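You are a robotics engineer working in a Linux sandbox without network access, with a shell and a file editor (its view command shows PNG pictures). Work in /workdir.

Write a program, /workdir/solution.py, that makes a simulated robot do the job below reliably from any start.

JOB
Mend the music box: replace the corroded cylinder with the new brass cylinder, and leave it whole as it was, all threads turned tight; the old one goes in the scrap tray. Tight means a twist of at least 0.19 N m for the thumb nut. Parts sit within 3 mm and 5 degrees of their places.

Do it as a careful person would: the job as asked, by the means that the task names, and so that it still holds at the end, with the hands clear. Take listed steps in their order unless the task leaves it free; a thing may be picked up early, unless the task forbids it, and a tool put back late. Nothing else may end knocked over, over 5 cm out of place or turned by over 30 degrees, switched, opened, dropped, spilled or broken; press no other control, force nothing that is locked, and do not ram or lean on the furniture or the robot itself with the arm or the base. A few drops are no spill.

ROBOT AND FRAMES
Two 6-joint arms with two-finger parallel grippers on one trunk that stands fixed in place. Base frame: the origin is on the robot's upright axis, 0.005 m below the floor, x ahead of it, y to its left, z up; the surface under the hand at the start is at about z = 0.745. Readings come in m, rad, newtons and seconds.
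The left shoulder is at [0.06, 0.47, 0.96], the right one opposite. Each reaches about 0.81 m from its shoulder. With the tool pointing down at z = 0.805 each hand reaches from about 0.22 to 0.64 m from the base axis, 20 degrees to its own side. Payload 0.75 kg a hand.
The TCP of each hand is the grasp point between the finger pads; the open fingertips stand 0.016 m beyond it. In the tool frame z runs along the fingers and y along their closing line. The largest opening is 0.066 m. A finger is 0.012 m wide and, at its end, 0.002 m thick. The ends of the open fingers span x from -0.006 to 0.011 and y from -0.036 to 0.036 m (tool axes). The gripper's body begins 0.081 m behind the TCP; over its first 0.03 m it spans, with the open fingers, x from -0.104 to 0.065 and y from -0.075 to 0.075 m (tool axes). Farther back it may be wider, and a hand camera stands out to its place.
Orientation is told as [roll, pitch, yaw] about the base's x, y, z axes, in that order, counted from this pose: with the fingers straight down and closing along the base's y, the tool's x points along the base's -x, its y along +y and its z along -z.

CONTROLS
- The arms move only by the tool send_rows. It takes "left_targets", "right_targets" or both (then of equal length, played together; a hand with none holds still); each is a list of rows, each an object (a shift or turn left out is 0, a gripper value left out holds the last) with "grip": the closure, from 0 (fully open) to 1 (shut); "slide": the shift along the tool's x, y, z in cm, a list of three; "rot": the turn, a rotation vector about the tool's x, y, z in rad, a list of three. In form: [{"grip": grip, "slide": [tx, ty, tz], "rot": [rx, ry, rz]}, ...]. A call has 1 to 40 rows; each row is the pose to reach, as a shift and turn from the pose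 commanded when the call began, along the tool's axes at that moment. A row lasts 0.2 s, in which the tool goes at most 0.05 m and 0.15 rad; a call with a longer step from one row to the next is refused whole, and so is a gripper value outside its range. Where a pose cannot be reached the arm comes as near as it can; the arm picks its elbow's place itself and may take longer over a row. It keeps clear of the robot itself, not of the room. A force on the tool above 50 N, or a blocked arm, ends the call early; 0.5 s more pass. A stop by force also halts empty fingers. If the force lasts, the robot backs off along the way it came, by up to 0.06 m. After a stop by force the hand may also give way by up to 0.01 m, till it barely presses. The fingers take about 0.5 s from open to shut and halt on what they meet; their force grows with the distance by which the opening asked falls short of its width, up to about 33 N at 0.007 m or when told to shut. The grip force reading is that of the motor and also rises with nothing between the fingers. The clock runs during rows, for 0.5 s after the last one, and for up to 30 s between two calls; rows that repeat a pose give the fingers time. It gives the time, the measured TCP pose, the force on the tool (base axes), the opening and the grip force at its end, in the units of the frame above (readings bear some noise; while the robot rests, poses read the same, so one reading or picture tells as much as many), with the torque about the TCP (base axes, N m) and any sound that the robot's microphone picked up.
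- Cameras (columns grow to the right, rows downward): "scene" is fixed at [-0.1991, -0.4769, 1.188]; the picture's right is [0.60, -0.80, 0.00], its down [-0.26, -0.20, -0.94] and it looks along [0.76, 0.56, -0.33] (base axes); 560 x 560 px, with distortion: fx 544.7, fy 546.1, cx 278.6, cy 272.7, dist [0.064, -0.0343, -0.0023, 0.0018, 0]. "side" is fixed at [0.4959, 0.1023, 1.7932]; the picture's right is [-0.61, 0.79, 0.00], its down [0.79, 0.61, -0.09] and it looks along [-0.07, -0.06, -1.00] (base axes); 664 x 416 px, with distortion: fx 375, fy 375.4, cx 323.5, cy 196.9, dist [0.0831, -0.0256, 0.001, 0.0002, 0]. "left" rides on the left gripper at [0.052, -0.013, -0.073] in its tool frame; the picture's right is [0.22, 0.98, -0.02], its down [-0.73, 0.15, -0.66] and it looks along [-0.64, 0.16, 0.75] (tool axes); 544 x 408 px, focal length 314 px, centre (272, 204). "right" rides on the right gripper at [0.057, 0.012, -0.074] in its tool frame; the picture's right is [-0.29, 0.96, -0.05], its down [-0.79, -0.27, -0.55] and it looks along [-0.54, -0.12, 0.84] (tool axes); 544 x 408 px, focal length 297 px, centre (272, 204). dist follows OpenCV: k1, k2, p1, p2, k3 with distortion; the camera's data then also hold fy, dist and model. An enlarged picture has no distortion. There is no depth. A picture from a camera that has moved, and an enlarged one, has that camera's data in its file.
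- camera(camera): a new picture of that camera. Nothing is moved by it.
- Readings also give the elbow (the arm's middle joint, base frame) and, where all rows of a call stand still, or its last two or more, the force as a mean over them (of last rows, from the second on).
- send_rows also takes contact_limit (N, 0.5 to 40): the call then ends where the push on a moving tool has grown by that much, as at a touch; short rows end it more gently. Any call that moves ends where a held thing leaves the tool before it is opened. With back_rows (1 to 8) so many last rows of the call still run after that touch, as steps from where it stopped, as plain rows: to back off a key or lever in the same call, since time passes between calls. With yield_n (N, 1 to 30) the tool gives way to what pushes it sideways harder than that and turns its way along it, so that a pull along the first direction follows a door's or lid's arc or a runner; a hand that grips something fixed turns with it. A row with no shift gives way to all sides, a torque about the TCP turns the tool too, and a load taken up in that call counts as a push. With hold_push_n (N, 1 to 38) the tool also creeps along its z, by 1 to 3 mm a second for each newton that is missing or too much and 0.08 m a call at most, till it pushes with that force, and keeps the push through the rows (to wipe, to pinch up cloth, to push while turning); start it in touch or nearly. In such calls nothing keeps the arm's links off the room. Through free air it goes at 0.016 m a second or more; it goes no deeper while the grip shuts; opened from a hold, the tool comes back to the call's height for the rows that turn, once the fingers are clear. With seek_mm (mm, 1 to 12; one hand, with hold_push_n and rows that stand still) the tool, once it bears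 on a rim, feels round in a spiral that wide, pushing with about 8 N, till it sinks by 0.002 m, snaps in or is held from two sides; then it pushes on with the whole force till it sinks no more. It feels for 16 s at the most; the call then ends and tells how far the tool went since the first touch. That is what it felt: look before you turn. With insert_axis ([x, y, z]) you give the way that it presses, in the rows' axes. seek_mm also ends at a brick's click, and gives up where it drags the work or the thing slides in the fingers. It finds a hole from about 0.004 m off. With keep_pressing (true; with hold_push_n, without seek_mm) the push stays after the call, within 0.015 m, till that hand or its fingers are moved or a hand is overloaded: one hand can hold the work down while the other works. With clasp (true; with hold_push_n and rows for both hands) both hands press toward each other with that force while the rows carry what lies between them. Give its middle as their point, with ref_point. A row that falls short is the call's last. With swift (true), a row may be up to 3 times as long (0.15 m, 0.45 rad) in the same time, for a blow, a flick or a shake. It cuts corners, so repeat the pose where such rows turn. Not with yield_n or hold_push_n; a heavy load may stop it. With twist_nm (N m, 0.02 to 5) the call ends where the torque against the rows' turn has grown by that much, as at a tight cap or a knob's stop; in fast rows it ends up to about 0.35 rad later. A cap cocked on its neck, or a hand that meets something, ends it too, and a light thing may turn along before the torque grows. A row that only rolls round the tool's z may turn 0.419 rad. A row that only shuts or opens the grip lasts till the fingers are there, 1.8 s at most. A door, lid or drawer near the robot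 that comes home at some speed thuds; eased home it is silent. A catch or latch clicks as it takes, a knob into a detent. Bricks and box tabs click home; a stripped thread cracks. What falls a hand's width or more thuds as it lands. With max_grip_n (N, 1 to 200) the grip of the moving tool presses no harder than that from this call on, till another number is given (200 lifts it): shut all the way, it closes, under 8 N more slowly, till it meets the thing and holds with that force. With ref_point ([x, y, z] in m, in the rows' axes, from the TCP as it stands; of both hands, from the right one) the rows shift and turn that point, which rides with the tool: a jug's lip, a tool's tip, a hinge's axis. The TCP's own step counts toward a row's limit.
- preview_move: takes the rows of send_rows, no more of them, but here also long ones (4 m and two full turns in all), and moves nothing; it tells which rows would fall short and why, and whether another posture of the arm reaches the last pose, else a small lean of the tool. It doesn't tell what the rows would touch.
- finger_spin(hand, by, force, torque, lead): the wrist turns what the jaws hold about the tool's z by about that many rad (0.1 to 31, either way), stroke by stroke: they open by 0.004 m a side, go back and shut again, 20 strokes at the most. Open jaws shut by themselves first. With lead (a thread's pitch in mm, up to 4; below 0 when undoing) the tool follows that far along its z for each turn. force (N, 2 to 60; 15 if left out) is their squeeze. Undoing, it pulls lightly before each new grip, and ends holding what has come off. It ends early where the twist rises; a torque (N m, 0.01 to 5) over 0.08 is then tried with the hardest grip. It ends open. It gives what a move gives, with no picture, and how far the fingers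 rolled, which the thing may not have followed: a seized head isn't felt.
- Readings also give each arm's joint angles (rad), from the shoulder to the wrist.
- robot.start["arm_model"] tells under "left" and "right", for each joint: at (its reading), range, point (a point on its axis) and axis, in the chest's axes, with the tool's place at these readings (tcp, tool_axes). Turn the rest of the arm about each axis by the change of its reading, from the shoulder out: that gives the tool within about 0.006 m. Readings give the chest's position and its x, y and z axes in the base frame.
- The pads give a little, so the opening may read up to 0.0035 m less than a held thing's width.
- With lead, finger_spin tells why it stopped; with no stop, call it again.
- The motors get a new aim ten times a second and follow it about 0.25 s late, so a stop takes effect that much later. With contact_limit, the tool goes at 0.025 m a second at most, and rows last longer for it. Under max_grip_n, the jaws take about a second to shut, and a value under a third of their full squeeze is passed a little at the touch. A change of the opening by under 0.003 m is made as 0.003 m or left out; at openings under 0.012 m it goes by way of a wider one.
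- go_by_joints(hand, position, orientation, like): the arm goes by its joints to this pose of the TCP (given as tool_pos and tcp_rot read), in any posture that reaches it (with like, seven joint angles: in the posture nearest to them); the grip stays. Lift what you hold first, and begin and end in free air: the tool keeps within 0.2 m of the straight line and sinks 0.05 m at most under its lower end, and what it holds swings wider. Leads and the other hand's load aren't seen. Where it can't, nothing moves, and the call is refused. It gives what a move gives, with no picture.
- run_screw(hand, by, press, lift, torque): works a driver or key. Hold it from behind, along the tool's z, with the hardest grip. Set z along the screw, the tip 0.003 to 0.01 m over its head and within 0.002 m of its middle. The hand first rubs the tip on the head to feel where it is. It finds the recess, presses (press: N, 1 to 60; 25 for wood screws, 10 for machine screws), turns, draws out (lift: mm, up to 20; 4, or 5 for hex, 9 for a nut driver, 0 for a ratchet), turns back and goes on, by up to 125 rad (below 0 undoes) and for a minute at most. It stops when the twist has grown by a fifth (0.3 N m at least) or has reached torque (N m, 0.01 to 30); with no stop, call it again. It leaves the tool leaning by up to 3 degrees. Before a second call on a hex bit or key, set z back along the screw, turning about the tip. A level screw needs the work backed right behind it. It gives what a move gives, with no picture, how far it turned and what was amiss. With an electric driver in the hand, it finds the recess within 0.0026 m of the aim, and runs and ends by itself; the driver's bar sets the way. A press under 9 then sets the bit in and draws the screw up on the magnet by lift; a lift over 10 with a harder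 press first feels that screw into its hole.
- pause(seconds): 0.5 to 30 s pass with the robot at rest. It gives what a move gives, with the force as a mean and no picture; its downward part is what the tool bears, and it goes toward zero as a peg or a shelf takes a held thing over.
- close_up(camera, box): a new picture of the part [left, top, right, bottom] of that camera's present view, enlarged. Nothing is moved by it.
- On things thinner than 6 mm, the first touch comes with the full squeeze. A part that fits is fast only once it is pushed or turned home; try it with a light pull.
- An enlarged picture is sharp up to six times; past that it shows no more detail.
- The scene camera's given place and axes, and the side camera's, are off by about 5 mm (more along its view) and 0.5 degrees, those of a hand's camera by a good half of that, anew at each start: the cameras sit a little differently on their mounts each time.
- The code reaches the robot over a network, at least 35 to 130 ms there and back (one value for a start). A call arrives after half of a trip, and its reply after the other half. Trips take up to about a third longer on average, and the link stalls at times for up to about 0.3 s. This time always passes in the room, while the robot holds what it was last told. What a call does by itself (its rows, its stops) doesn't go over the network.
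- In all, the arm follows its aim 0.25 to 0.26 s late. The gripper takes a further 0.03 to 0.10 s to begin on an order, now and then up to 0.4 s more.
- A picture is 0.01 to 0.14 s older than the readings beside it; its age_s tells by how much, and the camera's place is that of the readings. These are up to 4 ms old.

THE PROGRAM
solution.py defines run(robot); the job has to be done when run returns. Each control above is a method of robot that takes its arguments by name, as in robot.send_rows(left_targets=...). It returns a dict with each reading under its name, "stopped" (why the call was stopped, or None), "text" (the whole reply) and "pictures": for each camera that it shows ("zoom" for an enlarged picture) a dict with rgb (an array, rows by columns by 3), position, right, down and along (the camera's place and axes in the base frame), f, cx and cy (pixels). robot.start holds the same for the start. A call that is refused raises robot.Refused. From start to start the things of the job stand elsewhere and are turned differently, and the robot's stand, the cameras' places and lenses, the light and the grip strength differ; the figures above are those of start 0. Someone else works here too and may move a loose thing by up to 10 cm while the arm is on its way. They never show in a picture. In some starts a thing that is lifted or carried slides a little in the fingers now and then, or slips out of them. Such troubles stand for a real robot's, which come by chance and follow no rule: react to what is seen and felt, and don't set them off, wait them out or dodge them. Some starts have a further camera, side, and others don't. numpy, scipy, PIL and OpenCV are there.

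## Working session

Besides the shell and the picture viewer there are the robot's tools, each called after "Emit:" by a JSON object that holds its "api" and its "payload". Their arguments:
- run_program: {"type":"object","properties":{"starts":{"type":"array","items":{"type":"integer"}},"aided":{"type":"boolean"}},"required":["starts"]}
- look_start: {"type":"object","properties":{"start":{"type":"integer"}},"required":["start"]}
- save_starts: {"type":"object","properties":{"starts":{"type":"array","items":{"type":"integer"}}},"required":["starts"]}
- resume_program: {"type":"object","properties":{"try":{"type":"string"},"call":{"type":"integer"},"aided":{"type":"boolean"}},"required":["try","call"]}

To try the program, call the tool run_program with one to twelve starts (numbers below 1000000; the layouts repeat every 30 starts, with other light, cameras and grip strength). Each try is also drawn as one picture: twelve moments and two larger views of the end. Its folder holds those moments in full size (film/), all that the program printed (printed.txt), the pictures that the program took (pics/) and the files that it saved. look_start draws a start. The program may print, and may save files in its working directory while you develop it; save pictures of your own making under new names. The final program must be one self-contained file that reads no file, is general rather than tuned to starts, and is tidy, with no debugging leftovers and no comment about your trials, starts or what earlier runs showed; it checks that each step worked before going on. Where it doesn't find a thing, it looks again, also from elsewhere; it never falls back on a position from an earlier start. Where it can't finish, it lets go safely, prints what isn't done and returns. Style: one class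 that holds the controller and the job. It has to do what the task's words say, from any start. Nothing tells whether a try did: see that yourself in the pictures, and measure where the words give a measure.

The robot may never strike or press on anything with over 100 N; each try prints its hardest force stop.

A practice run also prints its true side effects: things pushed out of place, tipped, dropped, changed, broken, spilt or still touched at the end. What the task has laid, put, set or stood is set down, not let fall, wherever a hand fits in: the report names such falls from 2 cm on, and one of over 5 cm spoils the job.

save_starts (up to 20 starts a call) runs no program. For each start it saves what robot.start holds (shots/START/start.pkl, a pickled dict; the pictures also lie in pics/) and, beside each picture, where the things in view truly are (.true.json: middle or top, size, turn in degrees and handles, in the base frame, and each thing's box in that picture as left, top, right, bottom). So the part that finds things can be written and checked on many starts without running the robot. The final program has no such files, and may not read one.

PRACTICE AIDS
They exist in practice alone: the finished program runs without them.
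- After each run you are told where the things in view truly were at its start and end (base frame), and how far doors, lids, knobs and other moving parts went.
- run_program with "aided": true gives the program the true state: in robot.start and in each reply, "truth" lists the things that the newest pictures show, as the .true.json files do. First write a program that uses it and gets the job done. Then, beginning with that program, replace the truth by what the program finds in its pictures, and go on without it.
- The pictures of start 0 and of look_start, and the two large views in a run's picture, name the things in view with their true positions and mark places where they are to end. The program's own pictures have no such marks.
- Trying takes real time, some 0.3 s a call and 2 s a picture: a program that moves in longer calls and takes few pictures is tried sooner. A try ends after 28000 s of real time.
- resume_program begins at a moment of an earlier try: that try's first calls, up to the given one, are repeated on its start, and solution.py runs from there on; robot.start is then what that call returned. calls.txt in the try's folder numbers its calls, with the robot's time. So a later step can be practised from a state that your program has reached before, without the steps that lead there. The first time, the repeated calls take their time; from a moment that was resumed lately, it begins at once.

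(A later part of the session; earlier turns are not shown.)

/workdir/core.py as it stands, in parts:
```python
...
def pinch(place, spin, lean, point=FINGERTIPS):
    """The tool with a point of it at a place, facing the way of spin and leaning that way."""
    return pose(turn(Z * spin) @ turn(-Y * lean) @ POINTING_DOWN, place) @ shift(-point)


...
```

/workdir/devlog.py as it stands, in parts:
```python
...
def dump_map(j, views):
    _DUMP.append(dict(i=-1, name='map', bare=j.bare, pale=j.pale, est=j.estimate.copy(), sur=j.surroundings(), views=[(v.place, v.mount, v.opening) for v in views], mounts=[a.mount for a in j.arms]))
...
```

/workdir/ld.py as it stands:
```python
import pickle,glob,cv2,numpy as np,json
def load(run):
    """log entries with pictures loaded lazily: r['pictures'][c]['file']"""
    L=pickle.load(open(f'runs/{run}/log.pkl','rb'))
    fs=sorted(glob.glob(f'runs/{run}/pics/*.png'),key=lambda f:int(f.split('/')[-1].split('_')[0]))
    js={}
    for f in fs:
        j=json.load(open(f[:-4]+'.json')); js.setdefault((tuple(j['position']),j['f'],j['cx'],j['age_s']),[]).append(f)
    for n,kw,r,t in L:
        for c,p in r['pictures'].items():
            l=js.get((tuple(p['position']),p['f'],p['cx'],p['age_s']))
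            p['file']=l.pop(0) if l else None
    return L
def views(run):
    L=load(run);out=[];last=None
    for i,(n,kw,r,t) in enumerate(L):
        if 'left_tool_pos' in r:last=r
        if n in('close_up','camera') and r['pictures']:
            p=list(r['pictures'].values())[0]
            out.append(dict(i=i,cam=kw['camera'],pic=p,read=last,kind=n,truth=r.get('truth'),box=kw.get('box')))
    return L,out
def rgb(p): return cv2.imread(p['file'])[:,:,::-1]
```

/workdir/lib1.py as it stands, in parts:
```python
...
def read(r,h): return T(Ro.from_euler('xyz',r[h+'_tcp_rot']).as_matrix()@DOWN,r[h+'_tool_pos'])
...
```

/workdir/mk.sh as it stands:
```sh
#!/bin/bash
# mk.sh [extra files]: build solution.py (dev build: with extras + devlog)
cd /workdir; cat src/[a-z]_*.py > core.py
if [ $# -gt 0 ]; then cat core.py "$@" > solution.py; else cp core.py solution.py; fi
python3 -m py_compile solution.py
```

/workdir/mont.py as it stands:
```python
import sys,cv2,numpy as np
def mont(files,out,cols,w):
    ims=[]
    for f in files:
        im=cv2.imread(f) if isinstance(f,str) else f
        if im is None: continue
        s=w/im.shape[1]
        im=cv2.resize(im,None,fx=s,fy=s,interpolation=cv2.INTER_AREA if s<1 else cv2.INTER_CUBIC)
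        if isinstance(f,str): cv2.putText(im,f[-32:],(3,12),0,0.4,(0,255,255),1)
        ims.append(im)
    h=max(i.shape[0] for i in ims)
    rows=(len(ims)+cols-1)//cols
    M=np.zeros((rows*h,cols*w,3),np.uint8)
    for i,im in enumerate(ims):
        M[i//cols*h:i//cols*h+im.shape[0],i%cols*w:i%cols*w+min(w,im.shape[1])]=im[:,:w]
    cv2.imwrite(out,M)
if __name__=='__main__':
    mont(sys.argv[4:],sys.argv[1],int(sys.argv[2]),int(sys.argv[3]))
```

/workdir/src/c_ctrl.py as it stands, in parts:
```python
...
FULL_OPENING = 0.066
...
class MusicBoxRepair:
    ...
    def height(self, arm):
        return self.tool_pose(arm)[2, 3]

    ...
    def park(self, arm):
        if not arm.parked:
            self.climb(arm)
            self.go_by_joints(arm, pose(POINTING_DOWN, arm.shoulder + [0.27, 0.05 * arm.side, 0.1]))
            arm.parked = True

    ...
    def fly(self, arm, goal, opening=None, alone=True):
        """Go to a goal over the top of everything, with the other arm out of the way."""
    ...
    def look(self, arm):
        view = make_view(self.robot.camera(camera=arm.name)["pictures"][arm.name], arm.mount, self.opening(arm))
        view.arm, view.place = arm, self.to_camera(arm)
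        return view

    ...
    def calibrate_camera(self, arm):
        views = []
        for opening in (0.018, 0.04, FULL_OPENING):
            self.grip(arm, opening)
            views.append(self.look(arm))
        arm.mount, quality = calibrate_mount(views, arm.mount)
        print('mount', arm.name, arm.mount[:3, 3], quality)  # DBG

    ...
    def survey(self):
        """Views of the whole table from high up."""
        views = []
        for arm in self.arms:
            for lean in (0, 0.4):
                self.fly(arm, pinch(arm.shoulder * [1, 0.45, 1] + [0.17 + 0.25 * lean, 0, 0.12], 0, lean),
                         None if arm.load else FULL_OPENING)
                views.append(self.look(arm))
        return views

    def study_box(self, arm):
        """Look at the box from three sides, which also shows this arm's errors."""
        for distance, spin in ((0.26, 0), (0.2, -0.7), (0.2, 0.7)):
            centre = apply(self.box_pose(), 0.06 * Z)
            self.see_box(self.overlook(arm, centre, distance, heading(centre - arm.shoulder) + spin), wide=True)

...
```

View /workdir/v/a.png

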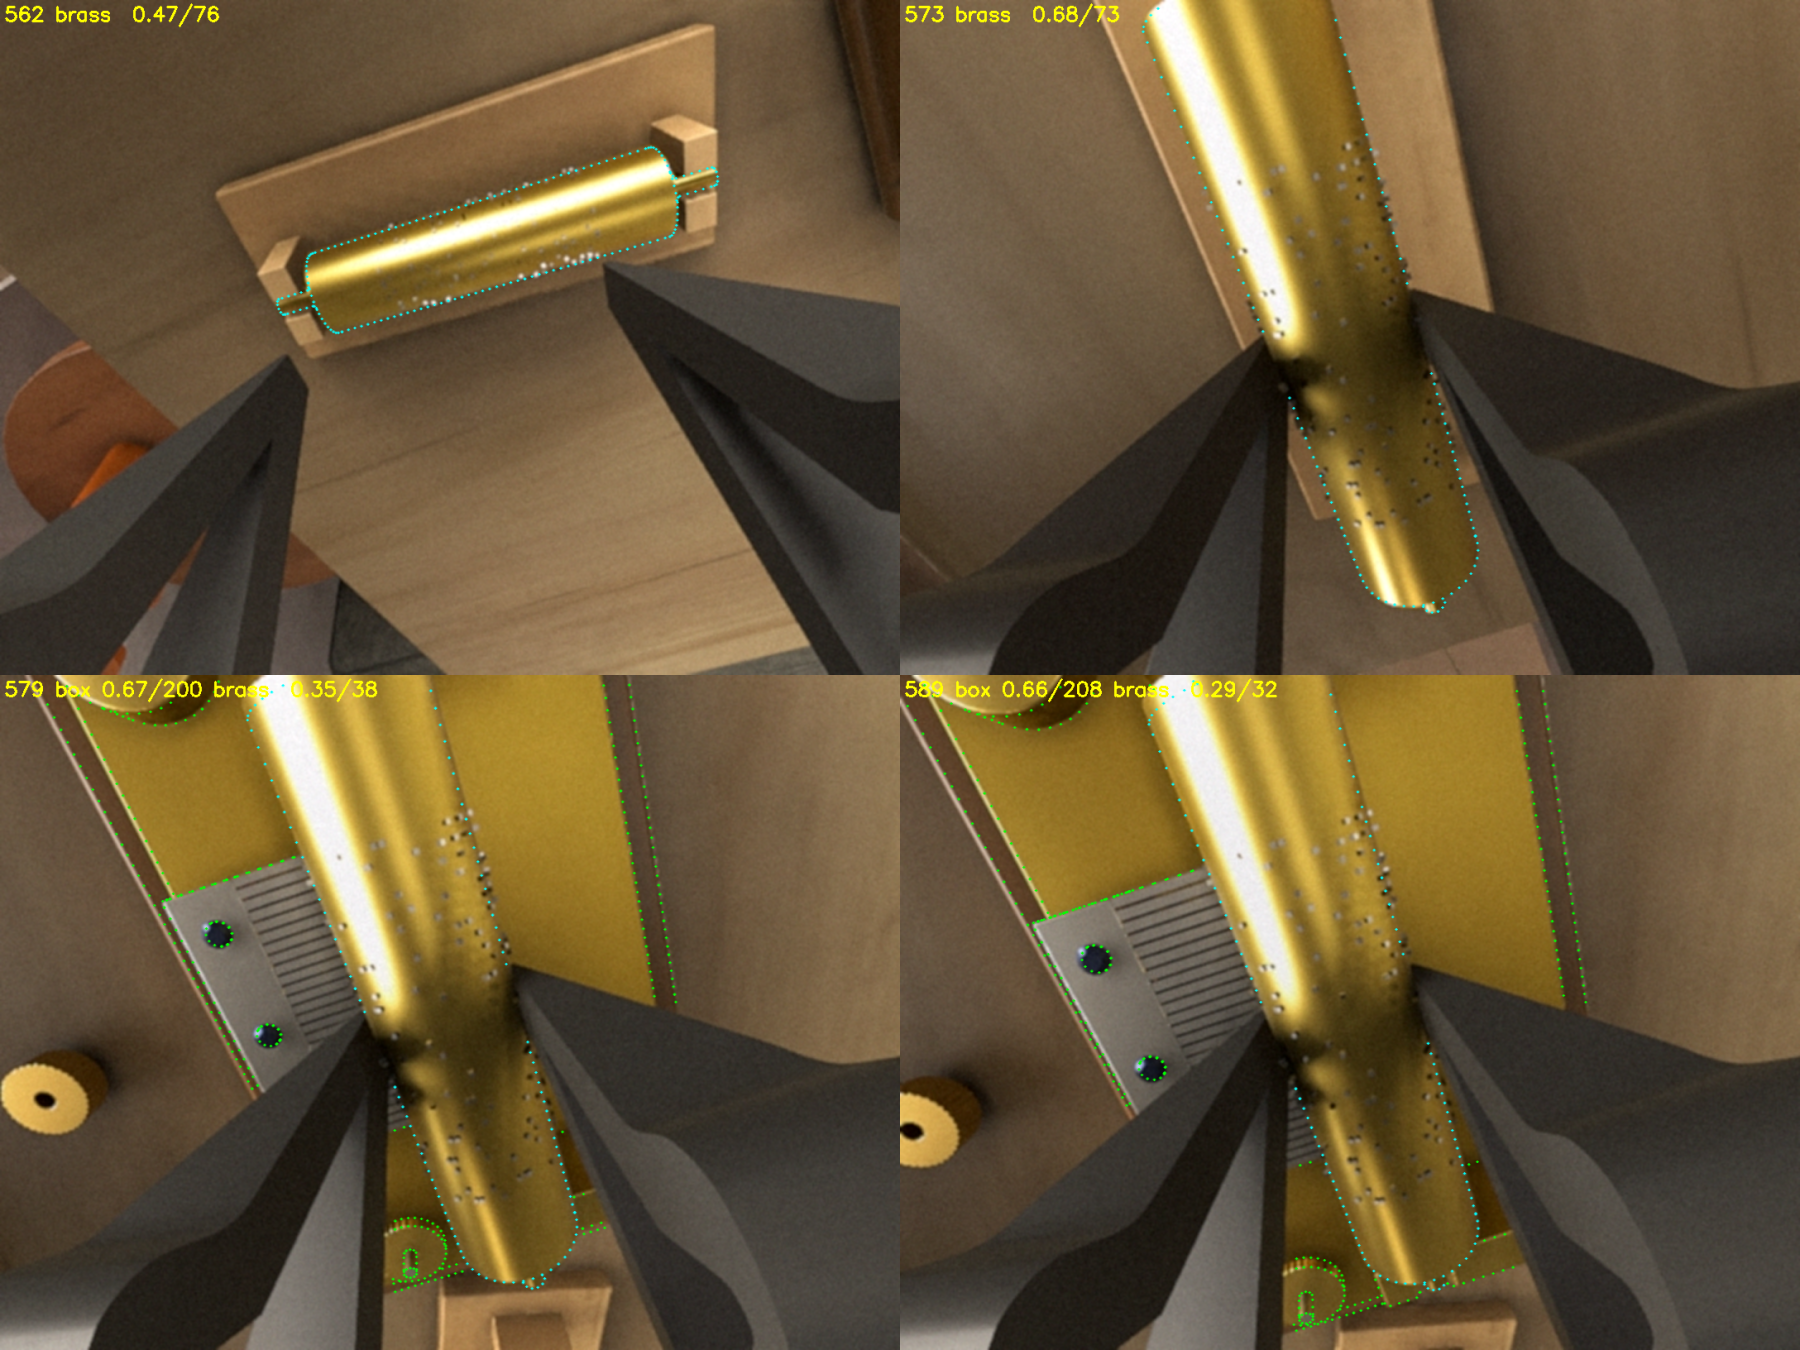

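```bash
cd /workdir && grep -n "tight" runs/011_start12/out.txt; sed -n '/^fit left/,/tight left/p' runs/011_start12/out.txt | grep -v "learn\|settle" | sed 's/brass([^)]*)//; s/corro([^)]*)//; s/beari([^)]*)//' | awk 'NR<24 || NR>150' | cut -c1-150 | tail -95; cat tc.py
```

```text
670:!  tight left thumb nut drag 0.04 reached 0.36 height -1.1 15
946:!  tight right thumb nut drag 0.06 reached 0.34 height 0.1 8
fit left thumb nut
   T music(500,161,773 y-9 t0)   thumb(437,197,848 y-43 t1) thumb(361,47,741 y-155 t0) 
   see left thumb nut q 0.51 n 25 [0.0 -0.0 -0.1|-0.1 -0.1 0.0]
   T music(500,161,773 y-9 t0)   thumb(439,196,828 y-43 t1) thumb(361,47,741 y-155 t0) 
   see left thumb nut q 0.51 n 25 [0.0 -0.0 0.1|0.1 -0.1 -0.0]
      lower [0.6 -0.8 -12.0|-0.1 0.1 0.3] held 0.0 [ 1.7 -0.3  2.5]
      lower [0.8 -0.9 -10.7|-0.2 -0.0 -0.1] held 1.2 [-4.5  2.6  6.5]
      lower [-0.3 -0.2 -5.7|-0.1 -0.0 -0.3] held 0.0 [0.9 0.  2.7]
      lower [-0.6 -0.3 -4.7|0.0 0.3 -0.2] held 1.5 [ 0.9 -0.5  3.4]
      lower [-0.1 -0.2 -2.3|-0.1 0.1 -0.2] held 0.0 [-0.2  1.5  2.5]
      lower [-0.4 -0.4 -1.4|0.2 0.3 -0.8] held 1.4 [ 1.  -0.3  8.3]
      lower [-0.4 -0.4 -1.3|0.2 0.3 -0.8] held 2.8 [-3.1  3.5  9.4]
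      lower [-0.5 -0.4 -1.3|0.2 0.3 -0.5] held 4.3 [-5.3  3.1 12.2]
   T music(500,161,773 y-9 t0)   thumb(439,196,815 y-43 t0) thumb(361,47,741 y-155 t0) 
   see left thumb nut q 0.54 n 25 [0.0 -0.0 0.0|0.0 -0.4 -0.0]
   peck left thumb nut 0 [0.2 0.3 4.2|-0.3 -0.6 0.9]
strokes left thumb nut left lean 0.20 swing 1.95
   T music(500,161,773 y-9 t0)   thumb(439,196,815 y-43 t0) thumb(361,47,741 y-155 t0) 
   see left thumb nut q 0.59 n 36 [-0.1 -0.0 0.0|0.0 -0.0 -0.0]
   T music(500,161,773 y-9 t0)   thumb(439,196,815 y-43 t0) thumb(361,47,741 y-155 t0) 
   see left thumb nut q 0.67 n 41 [0.1 0.0 0.2|0.0 -0.0 0.0]
   grip 23.1 of 23.8
      twist 1.75 0.15 fz -2 w 23.1 [0.1 0.5 -0.5|-0.1 0.1 -0.5]
      twist -0.85 0.01 fz 7 w 22.9 [-0.3 -2.2 -0.2|-0.3 0.0 0.0]
      twist -1.05 0.00 fz 4 w 22.9 [-0.7 -2.0 -0.2|-0.0 0.1 0.0]
      twist -1.25 0.04 fz 4 w 22.9 [-0.8 -2.0 -0.1|-0.2 0.1 -0.1]
      twist -1.45 0.15 fz 3 w 22.9 [-0.9 -1.9 -0.1|-0.1 0.1 -0.0]
      twist -1.65 0.10 fz 3 w 22.9 [-1.1 -2.0 -0.3|-0.2 0.2 -0.1]
      twist -1.85 0.13 fz 1 w 22.9 [-1.3 -1.8 -0.2|-0.1 0.2 -0.3]
      twist -1.95 0.08 fz 2 w 22.9 [-1.4 -1.8 -0.1|0.0 0.1 -0.6]
   T music(498,161,773 y-9 t0)   thumb(437,197,812 y56 t0) thumb(361,47,741 y-155 t0) 
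   see left thumb nut q 0.59 n 36 [-0.0 0.1 -0.5|-0.0 -0.0 -0.0]
   grip 22.9 of 23.8
      twist 1.75 0.10 fz 1 w 22.9 [0.7 0.2 0.1|-0.2 0.2 -0.5]
      twist 1.55 0.12 fz 1 w 22.9 [1.0 0.0 0.1|-0.1 0.3 0.0]
      twist 1.35 0.11 fz 0 w 22.9 [1.0 0.1 0.2|-0.2 0.1 -0.7]
      twist 1.15 0.05 fz -0 w 22.9 [1.0 -0.0 0.4|-0.2 0.0 -0.9]
      twist 0.95 -0.02 fz 2 w 22.9 [1.1 -0.2 0.4|-0.1 -0.0 -0.1]
      twist 0.75 0.04 fz 0 w 22.9 [1.1 -0.4 0.3|-0.1 -0.0 0.0]
      twist 0.55 0.03 fz 1 w 22.9 [1.1 -0.6 0.3|-0.2 -0.1 -0.0]
      twist 0.35 -0.02 fz 2 w 22.9 [1.0 -0.8 0.4|-0.1 -0.1 -0.1]
      twist 0.15 -0.04 fz 4 w 22.9 [0.9 -1.2 0.3|-0.2 -0.0 0.1]
      twist -0.05 -0.03 fz 9 w 22.9 [0.6 -1.2 0.5|-0.3 -0.0 -0.4]
      twist -0.25 -0.03 fz 7 w 22.9 [0.4 -1.6 0.5|-0.2 0.1 0.1]
      twist -0.45 0.00 fz 8 w 22.9 [0.2 -1.6 0.6|-0.3 -0.0 -0.0]
      twist -0.65 -0.02 fz 7 w 22.9 [0.2 -1.9 0.8|-0.3 0.1 -0.1]
      twist -0.85 0.01 fz 5 w 22.9 [0.1 -2.0 0.8|-0.0 0.2 -0.3]
      twist -1.05 0.05 fz 4 w 22.9 [-0.2 -2.1 0.8|-0.1 0.3 -0.1]
      twist -1.25 0.04 fz 4 w 22.9 [-0.7 -1.9 0.5|-0.1 0.3 0.2]
      twist -1.45 0.14 fz 3 w 22.9 [-0.8 -1.8 0.5|-0.1 0.2 -0.1]
      twist -1.65 0.12 fz 3 w 22.9 [-1.0 -1.7 0.6|-0.1 0.1 -0.4]
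      twist -1.85 0.11 fz 5 w 22.9 [-1.0 -1.7 0.9|-0.2 0.0 -0.6]
      twist -1.95 0.08 fz 1 w 22.9 [-1.1 -1.6 0.9|-0.1 -0.0 0.1]
   T music(498,161,773 y-9 t0)   thumb(436,197,811 y-166 t0) thumb(361,47,741 y-155 t0) 
   see left thumb nut q 0.58 n 35 [-0.0 0.1 -0.6|-0.0 -0.0 0.0]
   grip 23.1 of 23.8
      twist 1.75 0.14 fz 1 w 23.1 [0.8 0.3 0.7|-0.5 -0.1 -0.8]
      twist 1.55 0.11 fz 1 w 23.1 [1.1 0.1 0.7|-0.4 -0.0 -0.6]
      twist 1.35 0.13 fz -0 w 23.1 [1.4 -0.1 0.8|-0.3 0.0 -0.5]
      twist 1.15 0.03 fz 1 w 23.1 [1.4 -0.1 0.8|-0.4 -0.1 -1.1]
      twist 0.95 0.01 fz 1 w 23.1 [1.7 -0.4 0.9|-0.2 0.1 -0.3]
      twist 0.75 0.03 fz 2 w 23.1 [1.9 -0.8 1.0|-0.2 -0.3 -0.4]
      twist 0.55 0.01 fz 4 w 23.1 [1.7 -1.2 1.0|-0.4 -0.4 -0.2]
      twist 0.35 0.01 fz 2 w 23.1 [1.6 -1.6 1.1|-0.5 -0.5 -0.3]
      twist 0.15 -0.02 fz 1 w 23.1 [1.4 -2.0 0.9|-0.3 -0.0 -0.2]
      twist -0.05 -0.02 fz 7 w 23.1 [0.8 -2.1 1.2|-0.3 -0.0 -0.0]
      twist -0.25 -0.03 fz 5 w 23.1 [0.6 -2.6 1.2|-0.2 0.1 0.0]
      twist -0.45 0.02 fz 7 w 23.1 [0.4 -2.6 1.0|-0.3 0.1 -0.1]
      twist -0.65 0.00 fz 7 w 23.1 [0.0 -2.7 1.0|-0.5 0.1 -0.1]
      twist -0.85 0.04 fz 5 w 23.1 [-0.3 -2.6 1.2|-0.5 0.1 -0.2]
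      twist -1.05 0.03 fz 4 w 23.1 [-0.7 -2.7 1.2|-0.4 0.1 -0.0]
      twist -1.25 0.05 fz 4 w 23.1 [-0.9 -2.6 1.3|-0.2 0.2 -0.2]
      twist -1.45 0.13 fz 3 w 23.1 [-1.1 -2.5 1.3|-0.1 0.2 -0.1]
      twist -1.65 0.16 fz 3 w 23.1 [-1.4 -2.3 1.4|-0.1 -0.1 -0.4]
      twist -1.85 0.28 fz 2 w 23.1 [-1.6 -2.2 1.4|-0.1 -0.1 -1.2]
   T music(498,161,773 y-9 t0)   thumb(436,196,811 y-22 t0) thumb(361,47,741 y-155 t0) 
   see left thumb nut q 0.44 n 27 [-0.1 0.2 -3.5|-0.0 -0.0 -0.0]
   grip 23.1 of 23.8
      twist 0.27 0.19 fz 15 w 23.1 [-0.6 0.1 -0.1|0.4 0.4 -0.6]
      twist 0.25 0.12 fz 15 w 23.1 [-0.7 0.0 -0.0|0.4 0.3 -1.1]
      twist 0.22 0.17 fz 16 w 23.1 [-0.7 0.1 0.0|0.4 0.1 -1.0]
      twist 0.20 0.15 fz 18 w 23.1 [-0.7 0.2 0.0|0.4 0.2 -2.2]
      twist 0.17 0.24 fz 17 w 23.1 [-0.7 0.1 -0.1|0.4 0.2 -2.1]
      twist 0.15 0.30 fz 17 w 23.1 [-0.7 0.1 -0.1|0.5 0.1 -2.2]
      twist 0.12 0.29 fz 17 w 23.1 [-0.7 0.1 -0.0|0.5 0.1 -2.1]
      twist 0.10 0.33 fz 18 w 23.1 [-0.9 0.1 -0.2|0.6 0.3 -2.2]
      twist 0.08 0.33 fz 16 w 23.1 [-0.9 0.1 -0.2|0.7 0.3 -2.4]
      twist 0.05 0.35 fz 16 w 23.1 [-0.9 0.1 -0.2|0.7 0.2 -2.7]
      twist 0.03 0.33 fz 16 w 23.1 [-1.0 0.2 -0.2|0.9 0.0 -2.7]
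      twist 0.00 0.40 fz 16 w 23.1 [-1.0 0.2 -0.2|0.9 -0.0 -3.4]
      twist -0.02 0.42 fz 16 w 23.1 [-1.0 0.2 -0.2|0.8 0.1 -3.5]
!  tight left thumb nut drag 0.04 reached 0.36 height -1.1 15
"""tc.py run arm from to : per-call command/reading table"""
from core import *
import pickle,sys
np.set_printoptions(precision=1,suppress=True,linewidth=200,sign=' ',floatmode='fixed')
F=lambda v,f='%5.1f':' '.join(f%x for x in v)
L=pickle.load(open(f'runs/{sys.argv[1]}/log.pkl','rb'));name=sys.argv[2]
j=MusicBoxRepair(SimpleNamespace(start=L[0][2]));a=getattr(j,name);p0=None
for i,(n,kw,r,t) in enumerate(L):
    if name+'_tool_pos' not in r: continue
    j.readings=r;rows=kw.get(name+'_targets') or [];w={}
    if n=='go_by_joints' and kw['hand']==name:a.command=pose(POINTING_DOWN,kw['position'])
    if rows:
        w=rows[-1];a.command=a.command@pose(turn(w.get('rot',[0,0,0])),np.array(w.get('slide',[0,0,0]))/100)
        if r['stopped'] or 'out of reach' in r['text']:a.command=j.read_pose(a)
    if int(sys.argv[3])<=i<int(sys.argv[4]):
        P=j.read_pose(a);p0=P[:3,3] if p0 is None else p0
        q=j.reading(a,'joint angles')[JOINTS]
        print('%3d %2d rz%5.2f w%4.1f'%(i,len(rows),w.get('rot',[0]*3)[2],r[name+'_gripper_width']*1e3),'pos',F((P[:3,3]-p0)*1e3),'cmd',F((a.command[:3,3]-p0)*1e3),'lag',F((inverse(a,a.command)-q)*1e3,'%3.0f'),'f',F(r[name+'_contact_force']),'tz%5.2f'%r[name+'_wrist_torque'][2],r['stopped'] or '')
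```

```bash
cd /workdir && sed -n '/^fit right/,$p' runs/011_start12/out.txt | grep -v "learn\|settle" | sed 's/brass([^)]*)//; s/corro([^)]*)//; s/beari([^)]*)//' | cut -c1-150 | tail -52; python3 -c "
import pickle
L=pickle.load(open('runs/011_start12/log.pkl','rb'))
for i in (0,-1,-2,-3):
  for t in L[i][2].get('truth') or []:
    if t['name'][:5] in('music','thumb','beari','brass','corro'): print(i,{k:v for k,v in t.items() if k not in('box','handles','boxes')})
"
```

```text
   see right thumb nut q 0.51 n 34 [-0.2 0.1 -0.4|-0.0 -0.0 0.0]
   grip 23.1 of 23.7
      twist 1.05 0.07 fz -2 w 23.1 [-0.7 0.1 -1.1|-0.1 -0.0 0.1]
      twist 0.85 0.07 fz -2 w 23.1 [-0.9 0.6 -0.8|-0.0 0.2 0.3]
      twist 0.65 0.05 fz -2 w 23.1 [-0.9 1.1 -0.7|0.0 0.2 -0.1]
      twist 0.45 0.02 fz -3 w 23.1 [-0.9 1.4 -0.6|0.0 0.2 0.1]
      twist 0.25 -0.01 fz -4 w 23.1 [-0.6 1.9 -0.4|0.2 0.4 0.2]
      twist 0.05 -0.01 fz -1 w 23.1 [-0.5 2.2 -0.4|0.0 0.4 0.1]
      twist -0.15 0.06 fz -1 w 23.1 [-0.3 2.1 -0.8|0.1 0.4 -0.0]
      twist -0.35 0.05 fz 3 w 23.1 [-0.2 2.3 -0.5|-0.1 0.1 0.6]
      twist -0.55 0.07 fz 5 w 23.1 [0.2 2.4 -0.1|0.0 0.1 0.7]
      twist -0.75 0.07 fz 2 w 23.1 [0.7 2.5 -0.1|0.2 0.1 0.8]
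      twist -0.95 0.07 fz 2 w 23.1 [1.1 2.7 -0.2|-0.0 -0.1 0.7]
      twist -1.15 0.12 fz 2 w 23.1 [1.5 2.7 -0.2|0.1 -0.2 0.5]
      twist -1.25 0.15 fz 2 w 23.1 [1.7 2.8 -0.3|0.1 -0.0 0.5]
   T music(499,162,773 y-9 t0)   thumb(438,197,811 y-37 t0) thumb(569,176,811 y78 t0) 
   see right thumb nut q 0.51 n 34 [-0.2 0.1 -0.4|-0.0 -0.0 -0.0]
   grip 23.1 of 23.7
      twist 1.05 0.11 fz 0 w 23.1 [-0.7 0.7 -1.2|0.0 0.1 -0.2]
      twist 0.85 0.07 fz -1 w 23.1 [-0.7 1.0 -1.0|0.2 0.0 0.4]
      twist 0.65 0.03 fz -2 w 23.1 [-0.5 1.5 -0.7|0.1 0.4 0.3]
      twist 0.45 0.01 fz -2 w 23.1 [-0.4 1.9 -0.6|0.2 0.5 0.3]
      twist 0.25 0.04 fz -2 w 23.1 [-0.9 2.1 -0.7|0.2 0.3 0.1]
      twist 0.05 -0.02 fz -2 w 23.1 [-0.7 2.3 -0.5|0.2 0.6 0.3]
      twist -0.15 0.02 fz 3 w 23.1 [-0.0 2.2 -0.6|0.0 0.0 0.6]
      twist -0.35 0.04 fz 3 w 22.9 [0.3 1.6 -0.4|-0.1 -0.1 0.4]
      twist -0.55 0.06 fz 3 w 22.9 [0.3 1.7 -0.2|-0.1 -0.1 0.5]
      twist -0.75 0.09 fz 3 w 22.9 [0.6 1.9 -0.2|0.0 -0.1 0.7]
      twist -0.95 0.09 fz 4 w 22.9 [1.0 1.9 -0.2|-0.1 -0.1 0.6]
      twist -1.15 0.03 fz 4 w 22.9 [1.5 1.9 -0.2|0.3 -0.2 0.7]
      twist -1.25 0.18 fz 4 w 22.9 [1.5 2.0 -0.3|-0.0 -0.2 0.3]
   T music(500,162,773 y-9 t0)   thumb(438,198,811 y-36 t0) thumb(569,177,811 y-66 t0) 
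   see right thumb nut q 0.54 n 36 [-0.2 0.0 -0.4|-0.0 -0.0 -0.0]
   grip 22.6 of 23.7
      twist 1.05 0.05 fz 2 w 22.6 [-0.3 -0.6 2.8|-0.4 -0.2 0.7]
      twist 0.85 0.07 fz 1 w 22.6 [-0.3 0.1 3.0|-0.3 -0.0 0.7]
      twist 0.65 0.09 fz 0 w 22.6 [-0.3 0.5 3.2|-0.3 -0.0 -0.0]
      twist 0.45 0.19 fz 0 w 22.6 [-0.2 0.9 3.2|-0.2 0.2 -0.2]
      twist 0.25 0.30 fz 1 w 22.6 [-0.4 0.8 3.3|0.1 -0.1 -0.9]
   T music(499,163,773 y-9 t0)   thumb(438,198,811 y-36 t0) thumb(569,178,811 y-122 t0) 
   see right thumb nut q 0.63 n 39 [-0.0 0.1 -0.5|-0.0 -0.0 -0.0]
   grip 22.9 of 23.7
      twist 0.27 0.19 fz 12 w 22.9 [-1.3 0.9 1.0|0.2 0.2 -0.6]
      twist 0.25 0.29 fz 12 w 22.9 [-1.7 1.5 1.0|0.5 0.4 -1.1]
      twist 0.22 0.25 fz 12 w 22.9 [-1.9 1.5 1.0|0.7 0.2 -1.8]
      twist 0.20 0.37 fz 12 w 22.9 [-1.9 1.5 1.1|0.9 0.1 -2.1]
      twist 0.17 0.40 fz 12 w 22.6 [-1.9 1.5 1.1|1.0 0.1 -2.7]
      twist 0.15 0.46 fz 12 w 22.6 [-2.0 1.6 1.1|1.0 0.3 -2.5]
!  tight right thumb nut drag 0.06 reached 0.34 height 0.1 8
   T music(501,162,773 y-9 t0)   thumb(440,198,811 y-37 t0) thumb(571,177,811 y-126 t0) 
   T music(501,162,773 y-9 t0)   thumb(440,198,811 y-37 t0) thumb(571,177,811 y-126 t0) 
   T music(501,162,773 y-9 t0)   thumb(440,198,811 y-37 t0) thumb(571,177,811 y-126 t0) 
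0 {'name': 'music box', 'centre': [0.506, 0.147, 0.773], 'size': [0.224, 0.131, 0.084], 'yaw': -14.0, 'tilt': 0, 'foot_top_z': [0.731, 0.815]}
0 {'name': 'brass cylinder', 'centre': [0.547, -0.14, 0.763], 'size': [0.146, 0.028, 0.028], 'yaw': -81.0, 'tilt': 0, 'foot_top_z': [0.749, 0.777]}
0 {'name': 'bearing bridge', 'centre': [0.51, 0.163, 0.807], 'size': [0.153, 0.055, 0.019], 'yaw': -14.0, 'tilt': 0, 'foot_top_z': [0.798, 0.816]}
0 {'name': 'thumb nut', 'centre': [0.448, 0.187, 0.811], 'size': [0.024, 0.024, 0.019], 'yaw': -177.0, 'tilt': 0, 'foot_top_z': [0.802, 0.82]}
0 {'name': 'thumb nut', 'centre': [0.577, 0.155, 0.811], 'size': [0.024, 0.024, 0.019], 'yaw': -14.0, 'tilt': 0, 'foot_top_z': [0.801, 0.82]}
0 {'name': 'corroded cylinder', 'centre': [0.506, 0.147, 0.794], 'size': [0.146, 0.028, 0.028], 'yaw': -14.0, 'tilt': 0, 'foot_top_z': [0.78, 0.808]}
-1 {'name': 'music box', 'centre': [0.501, 0.162, 0.773], 'size': [0.224, 0.131, 0.084], 'yaw': -9.0, 'tilt': 0, 'foot_top_z': [0.731, 0.815]}
-1 {'name': 'brass cylinder', 'centre': [0.502, 0.162, 0.794], 'size': [0.146, 0.028, 0.028], 'yaw': -9.0, 'tilt': 113, 'foot_top_z': [0.776, 0.812]}
-1 {'name': 'bearing bridge', 'centre': [0.504, 0.179, 0.807], 'size': [0.153, 0.055, 0.019], 'yaw': -10.0, 'tilt': 0, 'foot_top_z': [0.798, 0.816]}
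-1 {'name': 'thumb nut', 'centre': [0.44, 0.198, 0.811], 'size': [0.024, 0.024, 0.019], 'yaw': -37.0, 'tilt': 0, 'foot_top_z': [0.801, 0.82]}
-1 {'name': 'thumb nut', 'centre': [0.571, 0.177, 0.811], 'size': [0.024, 0.024, 0.019], 'yaw': -126.0, 'tilt': 0, 'foot_top_z': [0.801, 0.82]}
-1 {'name': 'corroded cylinder', 'centre': [0.475, 0.386, 0.75], 'size': [0.146, 0.028, 0.028], 'yaw': -97.0, 'tilt': 9, 'foot_top_z': [0.733, 0.766]}
-2 {'name': 'music box', 'centre': [0.501, 0.162, 0.773], 'size': [0.224, 0.131, 0.084], 'yaw': -9.0, 'tilt': 0, 'foot_top_z': [0.731, 0.815]}
-2 {'name': 'brass cylinder', 'centre': [0.502, 0.162, 0.794], 'size': [0.146, 0.028, 0.028], 'yaw': -9.0, 'tilt': 113, 'foot_top_z': [0.776, 0.812]}
-2 {'name': 'bearing bridge', 'centre': [0.504, 0.179, 0.807], 'size': [0.153, 0.055, 0.019], 'yaw': -10.0, 'tilt': 0, 'foot_top_z': [0.798, 0.816]}
-2 {'name': 'thumb nut', 'centre': [0.44, 0.198, 0.811], 'size': [0.024, 0.024, 0.019], 'yaw': -37.0, 'tilt': 0, 'foot_top_z': [0.801, 0.82]}
-2 {'name': 'thumb nut', 'centre': [0.571, 0.177, 0.811], 'size': [0.024, 0.024, 0.019], 'yaw': -126.0, 'tilt': 0, 'foot_top_z': [0.801, 0.82]}
-2 {'name': 'corroded cylinder', 'centre': [0.475, 0.386, 0.75], 'size': [0.146, 0.028, 0.028], 'yaw': -97.0, 'tilt': 9, 'foot_top_z': [0.733, 0.766]}
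-3 {'name': 'music box', 'centre': [0.501, 0.162, 0.773], 'size': [0.224, 0.131, 0.084], 'yaw': -9.0, 'tilt': 0, 'foot_top_z': [0.731, 0.815]}
-3 {'name': 'brass cylinder', 'centre': [0.502, 0.162, 0.794], 'size': [0.146, 0.028, 0.028], 'yaw': -9.0, 'tilt': 113, 'foot_top_z': [0.776, 0.812]}
-3 {'name': 'bearing bridge', 'centre': [0.504, 0.179, 0.807], 'size': [0.153, 0.055, 0.019], 'yaw': -10.0, 'tilt': 0, 'foot_top_z': [0.798, 0.816]}
-3 {'name': 'thumb nut', 'centre': [0.44, 0.198, 0.811], 'size': [0.024, 0.024, 0.019], 'yaw': -37.0, 'tilt': 0, 'foot_top_z': [0.801, 0.82]}
-3 {'name': 'thumb nut', 'centre': [0.571, 0.177, 0.811], 'size': [0.024, 0.024, 0.019], 'yaw': -126.0, 'tilt': 0, 'foot_top_z': [0.801, 0.82]}
-3 {'name': 'corroded cylinder', 'centre': [0.475, 0.386, 0.75], 'size': [0.146, 0.028, 0.028], 'yaw': -97.0, 'tilt': 9, 'foot_top_z': [0.733, 0.766]}
```

```bash
cd /workdir && for r in 4 12 0; do echo run $r; grep "^   T music\|^strokes\|^pick\|^fit" runs/011_start$r/out.txt | sed 's/   T music(\([^ ]*\),[0-9]* \(y[-0-9]*\).*/\1\2/' | uniq | tr '\n' ' ' | cut -c1-1500; echo; done; grep "twist" runs/011_start4/out.txt | sed -n '1,14p' | cut -c1-120; grep -n -B12 -A6 "can't reach" runs/011_start1/out.txt | grep -v "^[0-9]*-   T \|learn" | cut -c1-330 | head -40
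```

```text
run 4
575,-173y-113 strokes left thumb nut right lean 0.70 swing 0.70 575,-173y-113 574,-174y-113 573,-174y-113 573,-175y-113 572,-175y-112 571,-175y-112 570,-176y-112 569,-177y-112 568,-177y-111 567,-177y-111 566,-177y-111 566,-178y-111 565,-178y-111 564,-179y-110 563,-179y-110 562,-179y-110 561,-180y-110 pick left thumb nut 561,-180y-110 strokes right thumb nut right lean 0.20 swing 1.95 561,-180y-110 559,-180y-110 558,-180y-111 556,-181y-112 555,-182y-112 553,-182y-113 551,-183y-114 551,-183y-115 550,-183y-115 549,-183y-115 549,-183y-116 pick right thumb nut 549,-183y-116 pick bridge 549,-183y-116 pick corroded cylinder 549,-183y-116 549,-184y-116 pick brass cylinder 549,-184y-116 fit brass cylinder 549,-184y-116 fit brass cylinder 549,-184y-116 fit brass cylinder 549,-184y-116 fit brass cylinder 549,-184y-116 

run 12
506,147y-14 strokes left thumb nut left lean 0.20 swing 1.95 506,147y-14 505,148y-14 504,148y-14 503,149y-14 503,150y-14 503,149y-14 pick left thumb nut 503,149y-14 strokes right thumb nut left lean 0.45 swing 1.15 503,149y-14 503,150y-14 502,150y-14 502,151y-13 501,152y-13 501,153y-12 501,154y-12 500,155y-11 500,156y-11 500,157y-11 500,158y-10 499,159y-10 499,160y-9 498,160y-9 499,161y-9 500,161y-9 pick right thumb nut 500,161y-9 pick bridge 500,161y-9 pick corroded cylinder 500,161y-9 pick brass cylinder 500,161y-9 fit brass cylinder 500,161y-9 pick bridge 500,161y-9 fit bridge 500,161y-9 pick left thumb nut 500,161y-9 fit left thumb nut 500,161y-9 strokes left thumb nut left lean 0.20 swing 1.95 500,161y-9 499,161y-9 498,161y-9 pick right thumb nut 498,161y-9 fit right thumb nut 498,161y-9 strokes right thumb nut left lean 0.35 swing 1.25 498,161y-9 499,161y-9 499,162y-9 500,162y-9 499,163y-9 501,162y-9 

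run 0
441,-6y-76 strokes left thumb nut left lean 0.20 swing 1.55 441,-6y-76 441,-6y-77 442,-6y-77 441,-6y-77 442,-6y-77 441,-6y-77 pick left thumb nut 441,-6y-77 strokes right thumb nut right lean 0.40 swing 1.25 441,-6y-77 441,-7y-77 440,-8y-77 440,-8y-78 439,-9y-78 439,-9y-79 438,-10y-79 439,-9y-79 439,-10y-79 438,-10y-79 pick right thumb nut 438,-10y-79 pick bridge 438,-10y-79 pick corroded cylinder 438,-10y-79 pick brass cylinder 438,-10y-79 fit brass cylinder 438,-10y-79 fit brass cylinder 438,-11y-79 fit brass cylinder 436,-12y-79 437,-12y-79 

      twist -0.62 0.22 fz 2 w 23.5 [0.9 -0.4 0.1|-0.1 0.2 0.3]
      twist -0.54 0.21 fz 3 w 23.5 [1.0 -0.4 -0.0|-0.2 0.3 0.7]
      twist -0.46 0.19 fz 3 w 23.5 [0.6 -0.4 0.1|-0.1 0.3 0.5]
      twist -0.38 0.14 fz 3 w 23.5 [0.4 -0.6 0.0|-0.2 0.4 0.4]
      twist -0.30 0.12 fz 2 w 23.5 [-0.1 -0.7 -0.1|-0.1 0.2 0.4]
      twist 0.70 0.14 fz 1 w 23.5 [-0.3 0.1 -0.9|-0.1 0.1 0.3]
      twist 0.70 0.12 fz 1 w 24.0 [0.2 -0.8 1.2|-0.3 0.1 0.0]
      twist 0.70 0.14 fz 3 w 24.2 [0.5 0.5 1.1|-0.2 0.1 0.0]
      twist 0.70 0.10 fz 4 w 23.8 [0.4 0.6 -0.2|0.0 0.0 -0.3]
      twist 0.70 0.17 fz 2 w 24.0 [0.9 -0.1 -1.2|-0.1 -0.1 0.0]
      twist 0.70 0.11 fz 3 w 24.2 [0.8 -0.3 -0.9|-0.2 0.2 -0.1]
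      twist 0.70 0.16 fz 3 w 23.8 [0.7 0.6 1.0|-0.2 0.1 -0.1]
      twist 0.70 0.08 fz 2 w 23.8 [1.2 -0.9 0.2|-0.1 0.0 -0.2]
      twist 0.70 0.08 fz 4 w 24.2 [1.3 -0.2 0.5|0.0 -0.0 -0.1]
239-   see right thumb nut q 0.52 n 35 [-0.2 -0.1 0.0|0.0 0.0 -0.0]
240-   settle 2 [-0.5 -1.2 -3.3|-0.3 0.2 -0.1] -> [-0.2 0.3 1.3|-0.2 0.0 -0.3]
241-   grip 26.0 of 26.5
243-   see right thumb nut q 0.53 n 30 [-0.1 0.4 0.0|0.0 -0.1 0.0]
244-rest right thumb nut [ 0.24   -0.155   0.7304] edge 0.050
245-set down right thumb nut
247-   see right thumb nut q 0.59 n 33 [-0.1 0.2 -0.0|-0.0 0.0 0.0]
248-      lower [0.1 0.5 -20.4|0.3 -0.1 0.1] held 0.0 [-0.3 -1.3  1.6]
249-      lower [-0.7 -1.2 -19.9|-0.1 0.0 0.0] held 2.0 [-0.8 -1.   1.8]
250-   TEXT 403 ["right hand out of reach, approached as far as the arm can: row 2 (row 2: the arm would meet the robot's body; short by 0.003 m and 0.0 rad)"]
251:Trouble lay_aside the right arm can't reach @ 404
252-rest right thumb nut [ 0.24   -0.155   0.7304] edge 0.050
253-set down right thumb nut
255-   see right thumb nut q 0.59 n 33 [-0.0 0.0 -0.0|-0.0 0.0 0.0]
256-      lower [1.5 1.0 -22.5|0.5 0.0 -0.2] held 0.0 [ 0.4 -0.9  2.2]
257-      lower [1.9 1.3 -19.8|0.6 -0.1 -0.2] held 0.0 [-2.2 -4.5  2.3]
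258-      lower [0.1 -0.8 -18.7|0.1 0.1 -0.1] held 1.4 [ 0.5 -0.3  0.9]
259-   TEXT 415 ["right hand out of reach, approached as far as the arm can: row 1 (row 1: the arm would meet the robot's body; short by 0.003 m and 0.0 rad)"]
260:Trouble lay_aside the right arm can't reach @ 416
261-rest right thumb nut [ 0.24   -0.155   0.7304] edge 0.050
262-set down right thumb nut
264-   see right thumb nut q 0.60 n 34 [-0.0 -0.0 0.0|-0.0 -0.0 0.0]
265-      lower [-0.1 1.4 -22.8|0.5 -0.1 0.2] held 0.0 [-0.1 -1.   2. ]
266-      lower [-0.0 1.6 -19.9|0.6 -0.2 0.1] held 0.0 [-0.3 -2.6  2.2]
```

```bash
cd /workdir
python3 - <<'E'
from ld import *
from mont import mont
fs=[]
for r in('0','4','12'):
    L,V=views('011_start'+r)
    print([(v['i'],v['cam']) for v in V[:22]])
    fs+=[v['pic']['file'] for v in V[6:10]]
mont(fs,'v/a.png',4,480)
E
```

```text
[(6, 'left'), (8, 'left'), (10, 'left'), (15, 'right'), (17, 'right'), (19, 'right'), (23, 'left'), (26, 'left'), (30, 'right'), (33, 'right'), (36, 'right'), (39, 'right'), (42, 'right'), (47, 'left'), (50, 'left'), (53, 'left'), (56, 'left'), (59, 'left'), (63, 'right'), (66, 'right'), (71, 'left'), (74, 'left')]
[(6, 'left'), (8, 'left'), (10, 'left'), (15, 'right'), (17, 'right'), (19, 'right'), (23, 'left'), (26, 'left'), (30, 'right'), (33, 'right'), (36, 'right'), (39, 'right'), (42, 'right'), (47, 'left'), (50, 'left'), (54, 'left'), (59, 'left'), (62, 'left'), (66, 'right'), (69, 'right'), (72, 'right'), (75, 'right')]
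[(6, 'left'), (8, 'left'), (10, 'left'), (15, 'right'), (17, 'right'), (19, 'right'), (23, 'left'), (26, 'left'), (30, 'right'), (33, 'right'), (36, 'right'), (39, 'right'), (43, 'right'), (48, 'left'), (51, 'left'), (54, 'left'), (57, 'left'), (60, 'left'), (64, 'right'), (67, 'right'), (72, 'left'), (75, 'left')]
```

View /workdir/v/a.png

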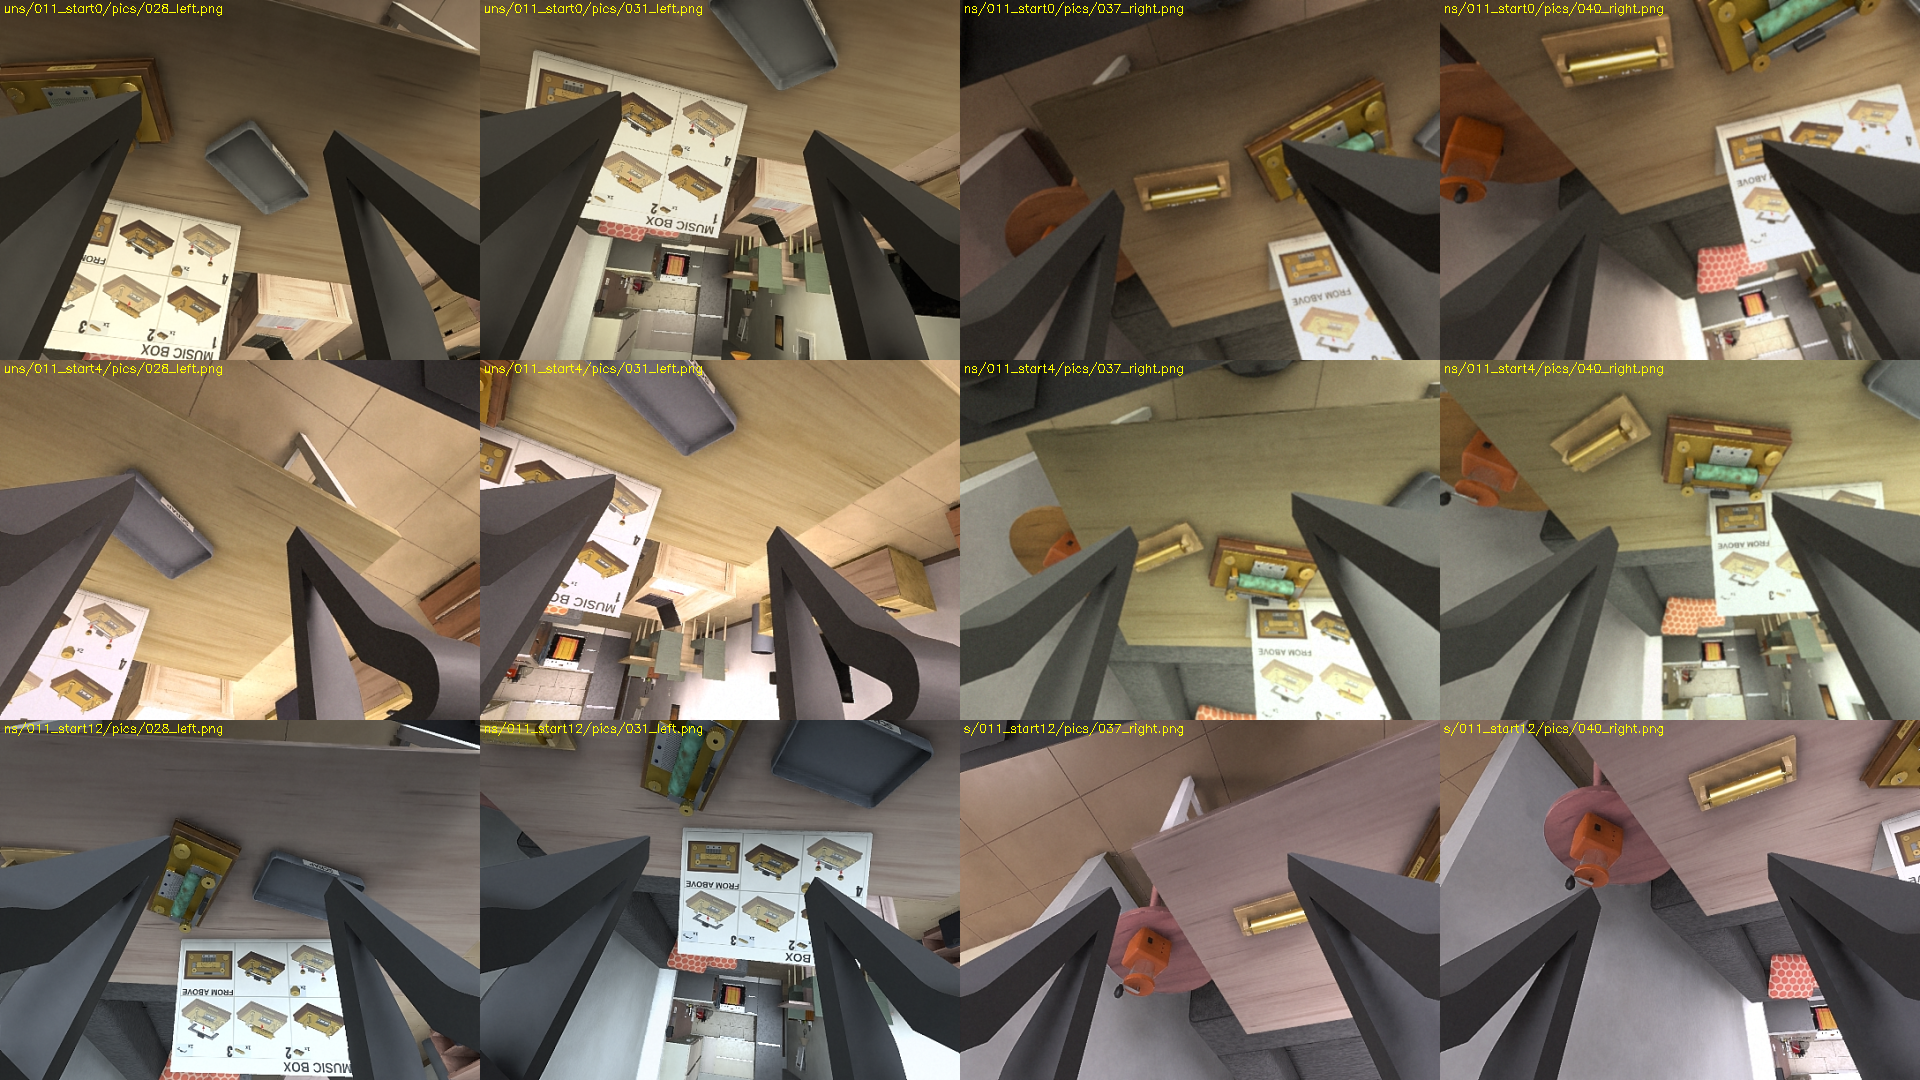

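```bash
cd /workdir && python3 - <<'E'
s=open('src/c_ctrl.py').read()
old=s[s.index("        for arm in self.arms:\n            for lean in (0, 0.4):"):s.index("    def study_box")]
new='''        for arm in self.arms:
            for out, lean in ((0.33, 0.12), (0.2, 0.38), (0.04, 0.2)):
                self.fly(arm, pinch([0.23 + 0.2 * lean, out * arm.side, arm.shoulder[2] + 0.12], 0, lean),
                         None if arm.load else FULL_OPENING)
                views.append(self.look(arm))
        return views

'''
s=s.replace(old,new);open('src/c_ctrl.py','w').write(s)
E
cat > e9.py <<'E'

def run(robot):
    j=MusicBoxRepair(robot)
    j.estimate[26]=0.74
    for a in j.arms: j.park(a)
    for a in j.arms:
        j.fly(a,pinch(a.shoulder*[1,.45,1]+[.3,0,0],0,0));j.calibrate_camera(a)
    vs=j.survey()
    j.bare=j.pale=None;dump_map(j,vs)
E
./mk.sh e9.py devlog.py
```

```text
(no output)
```

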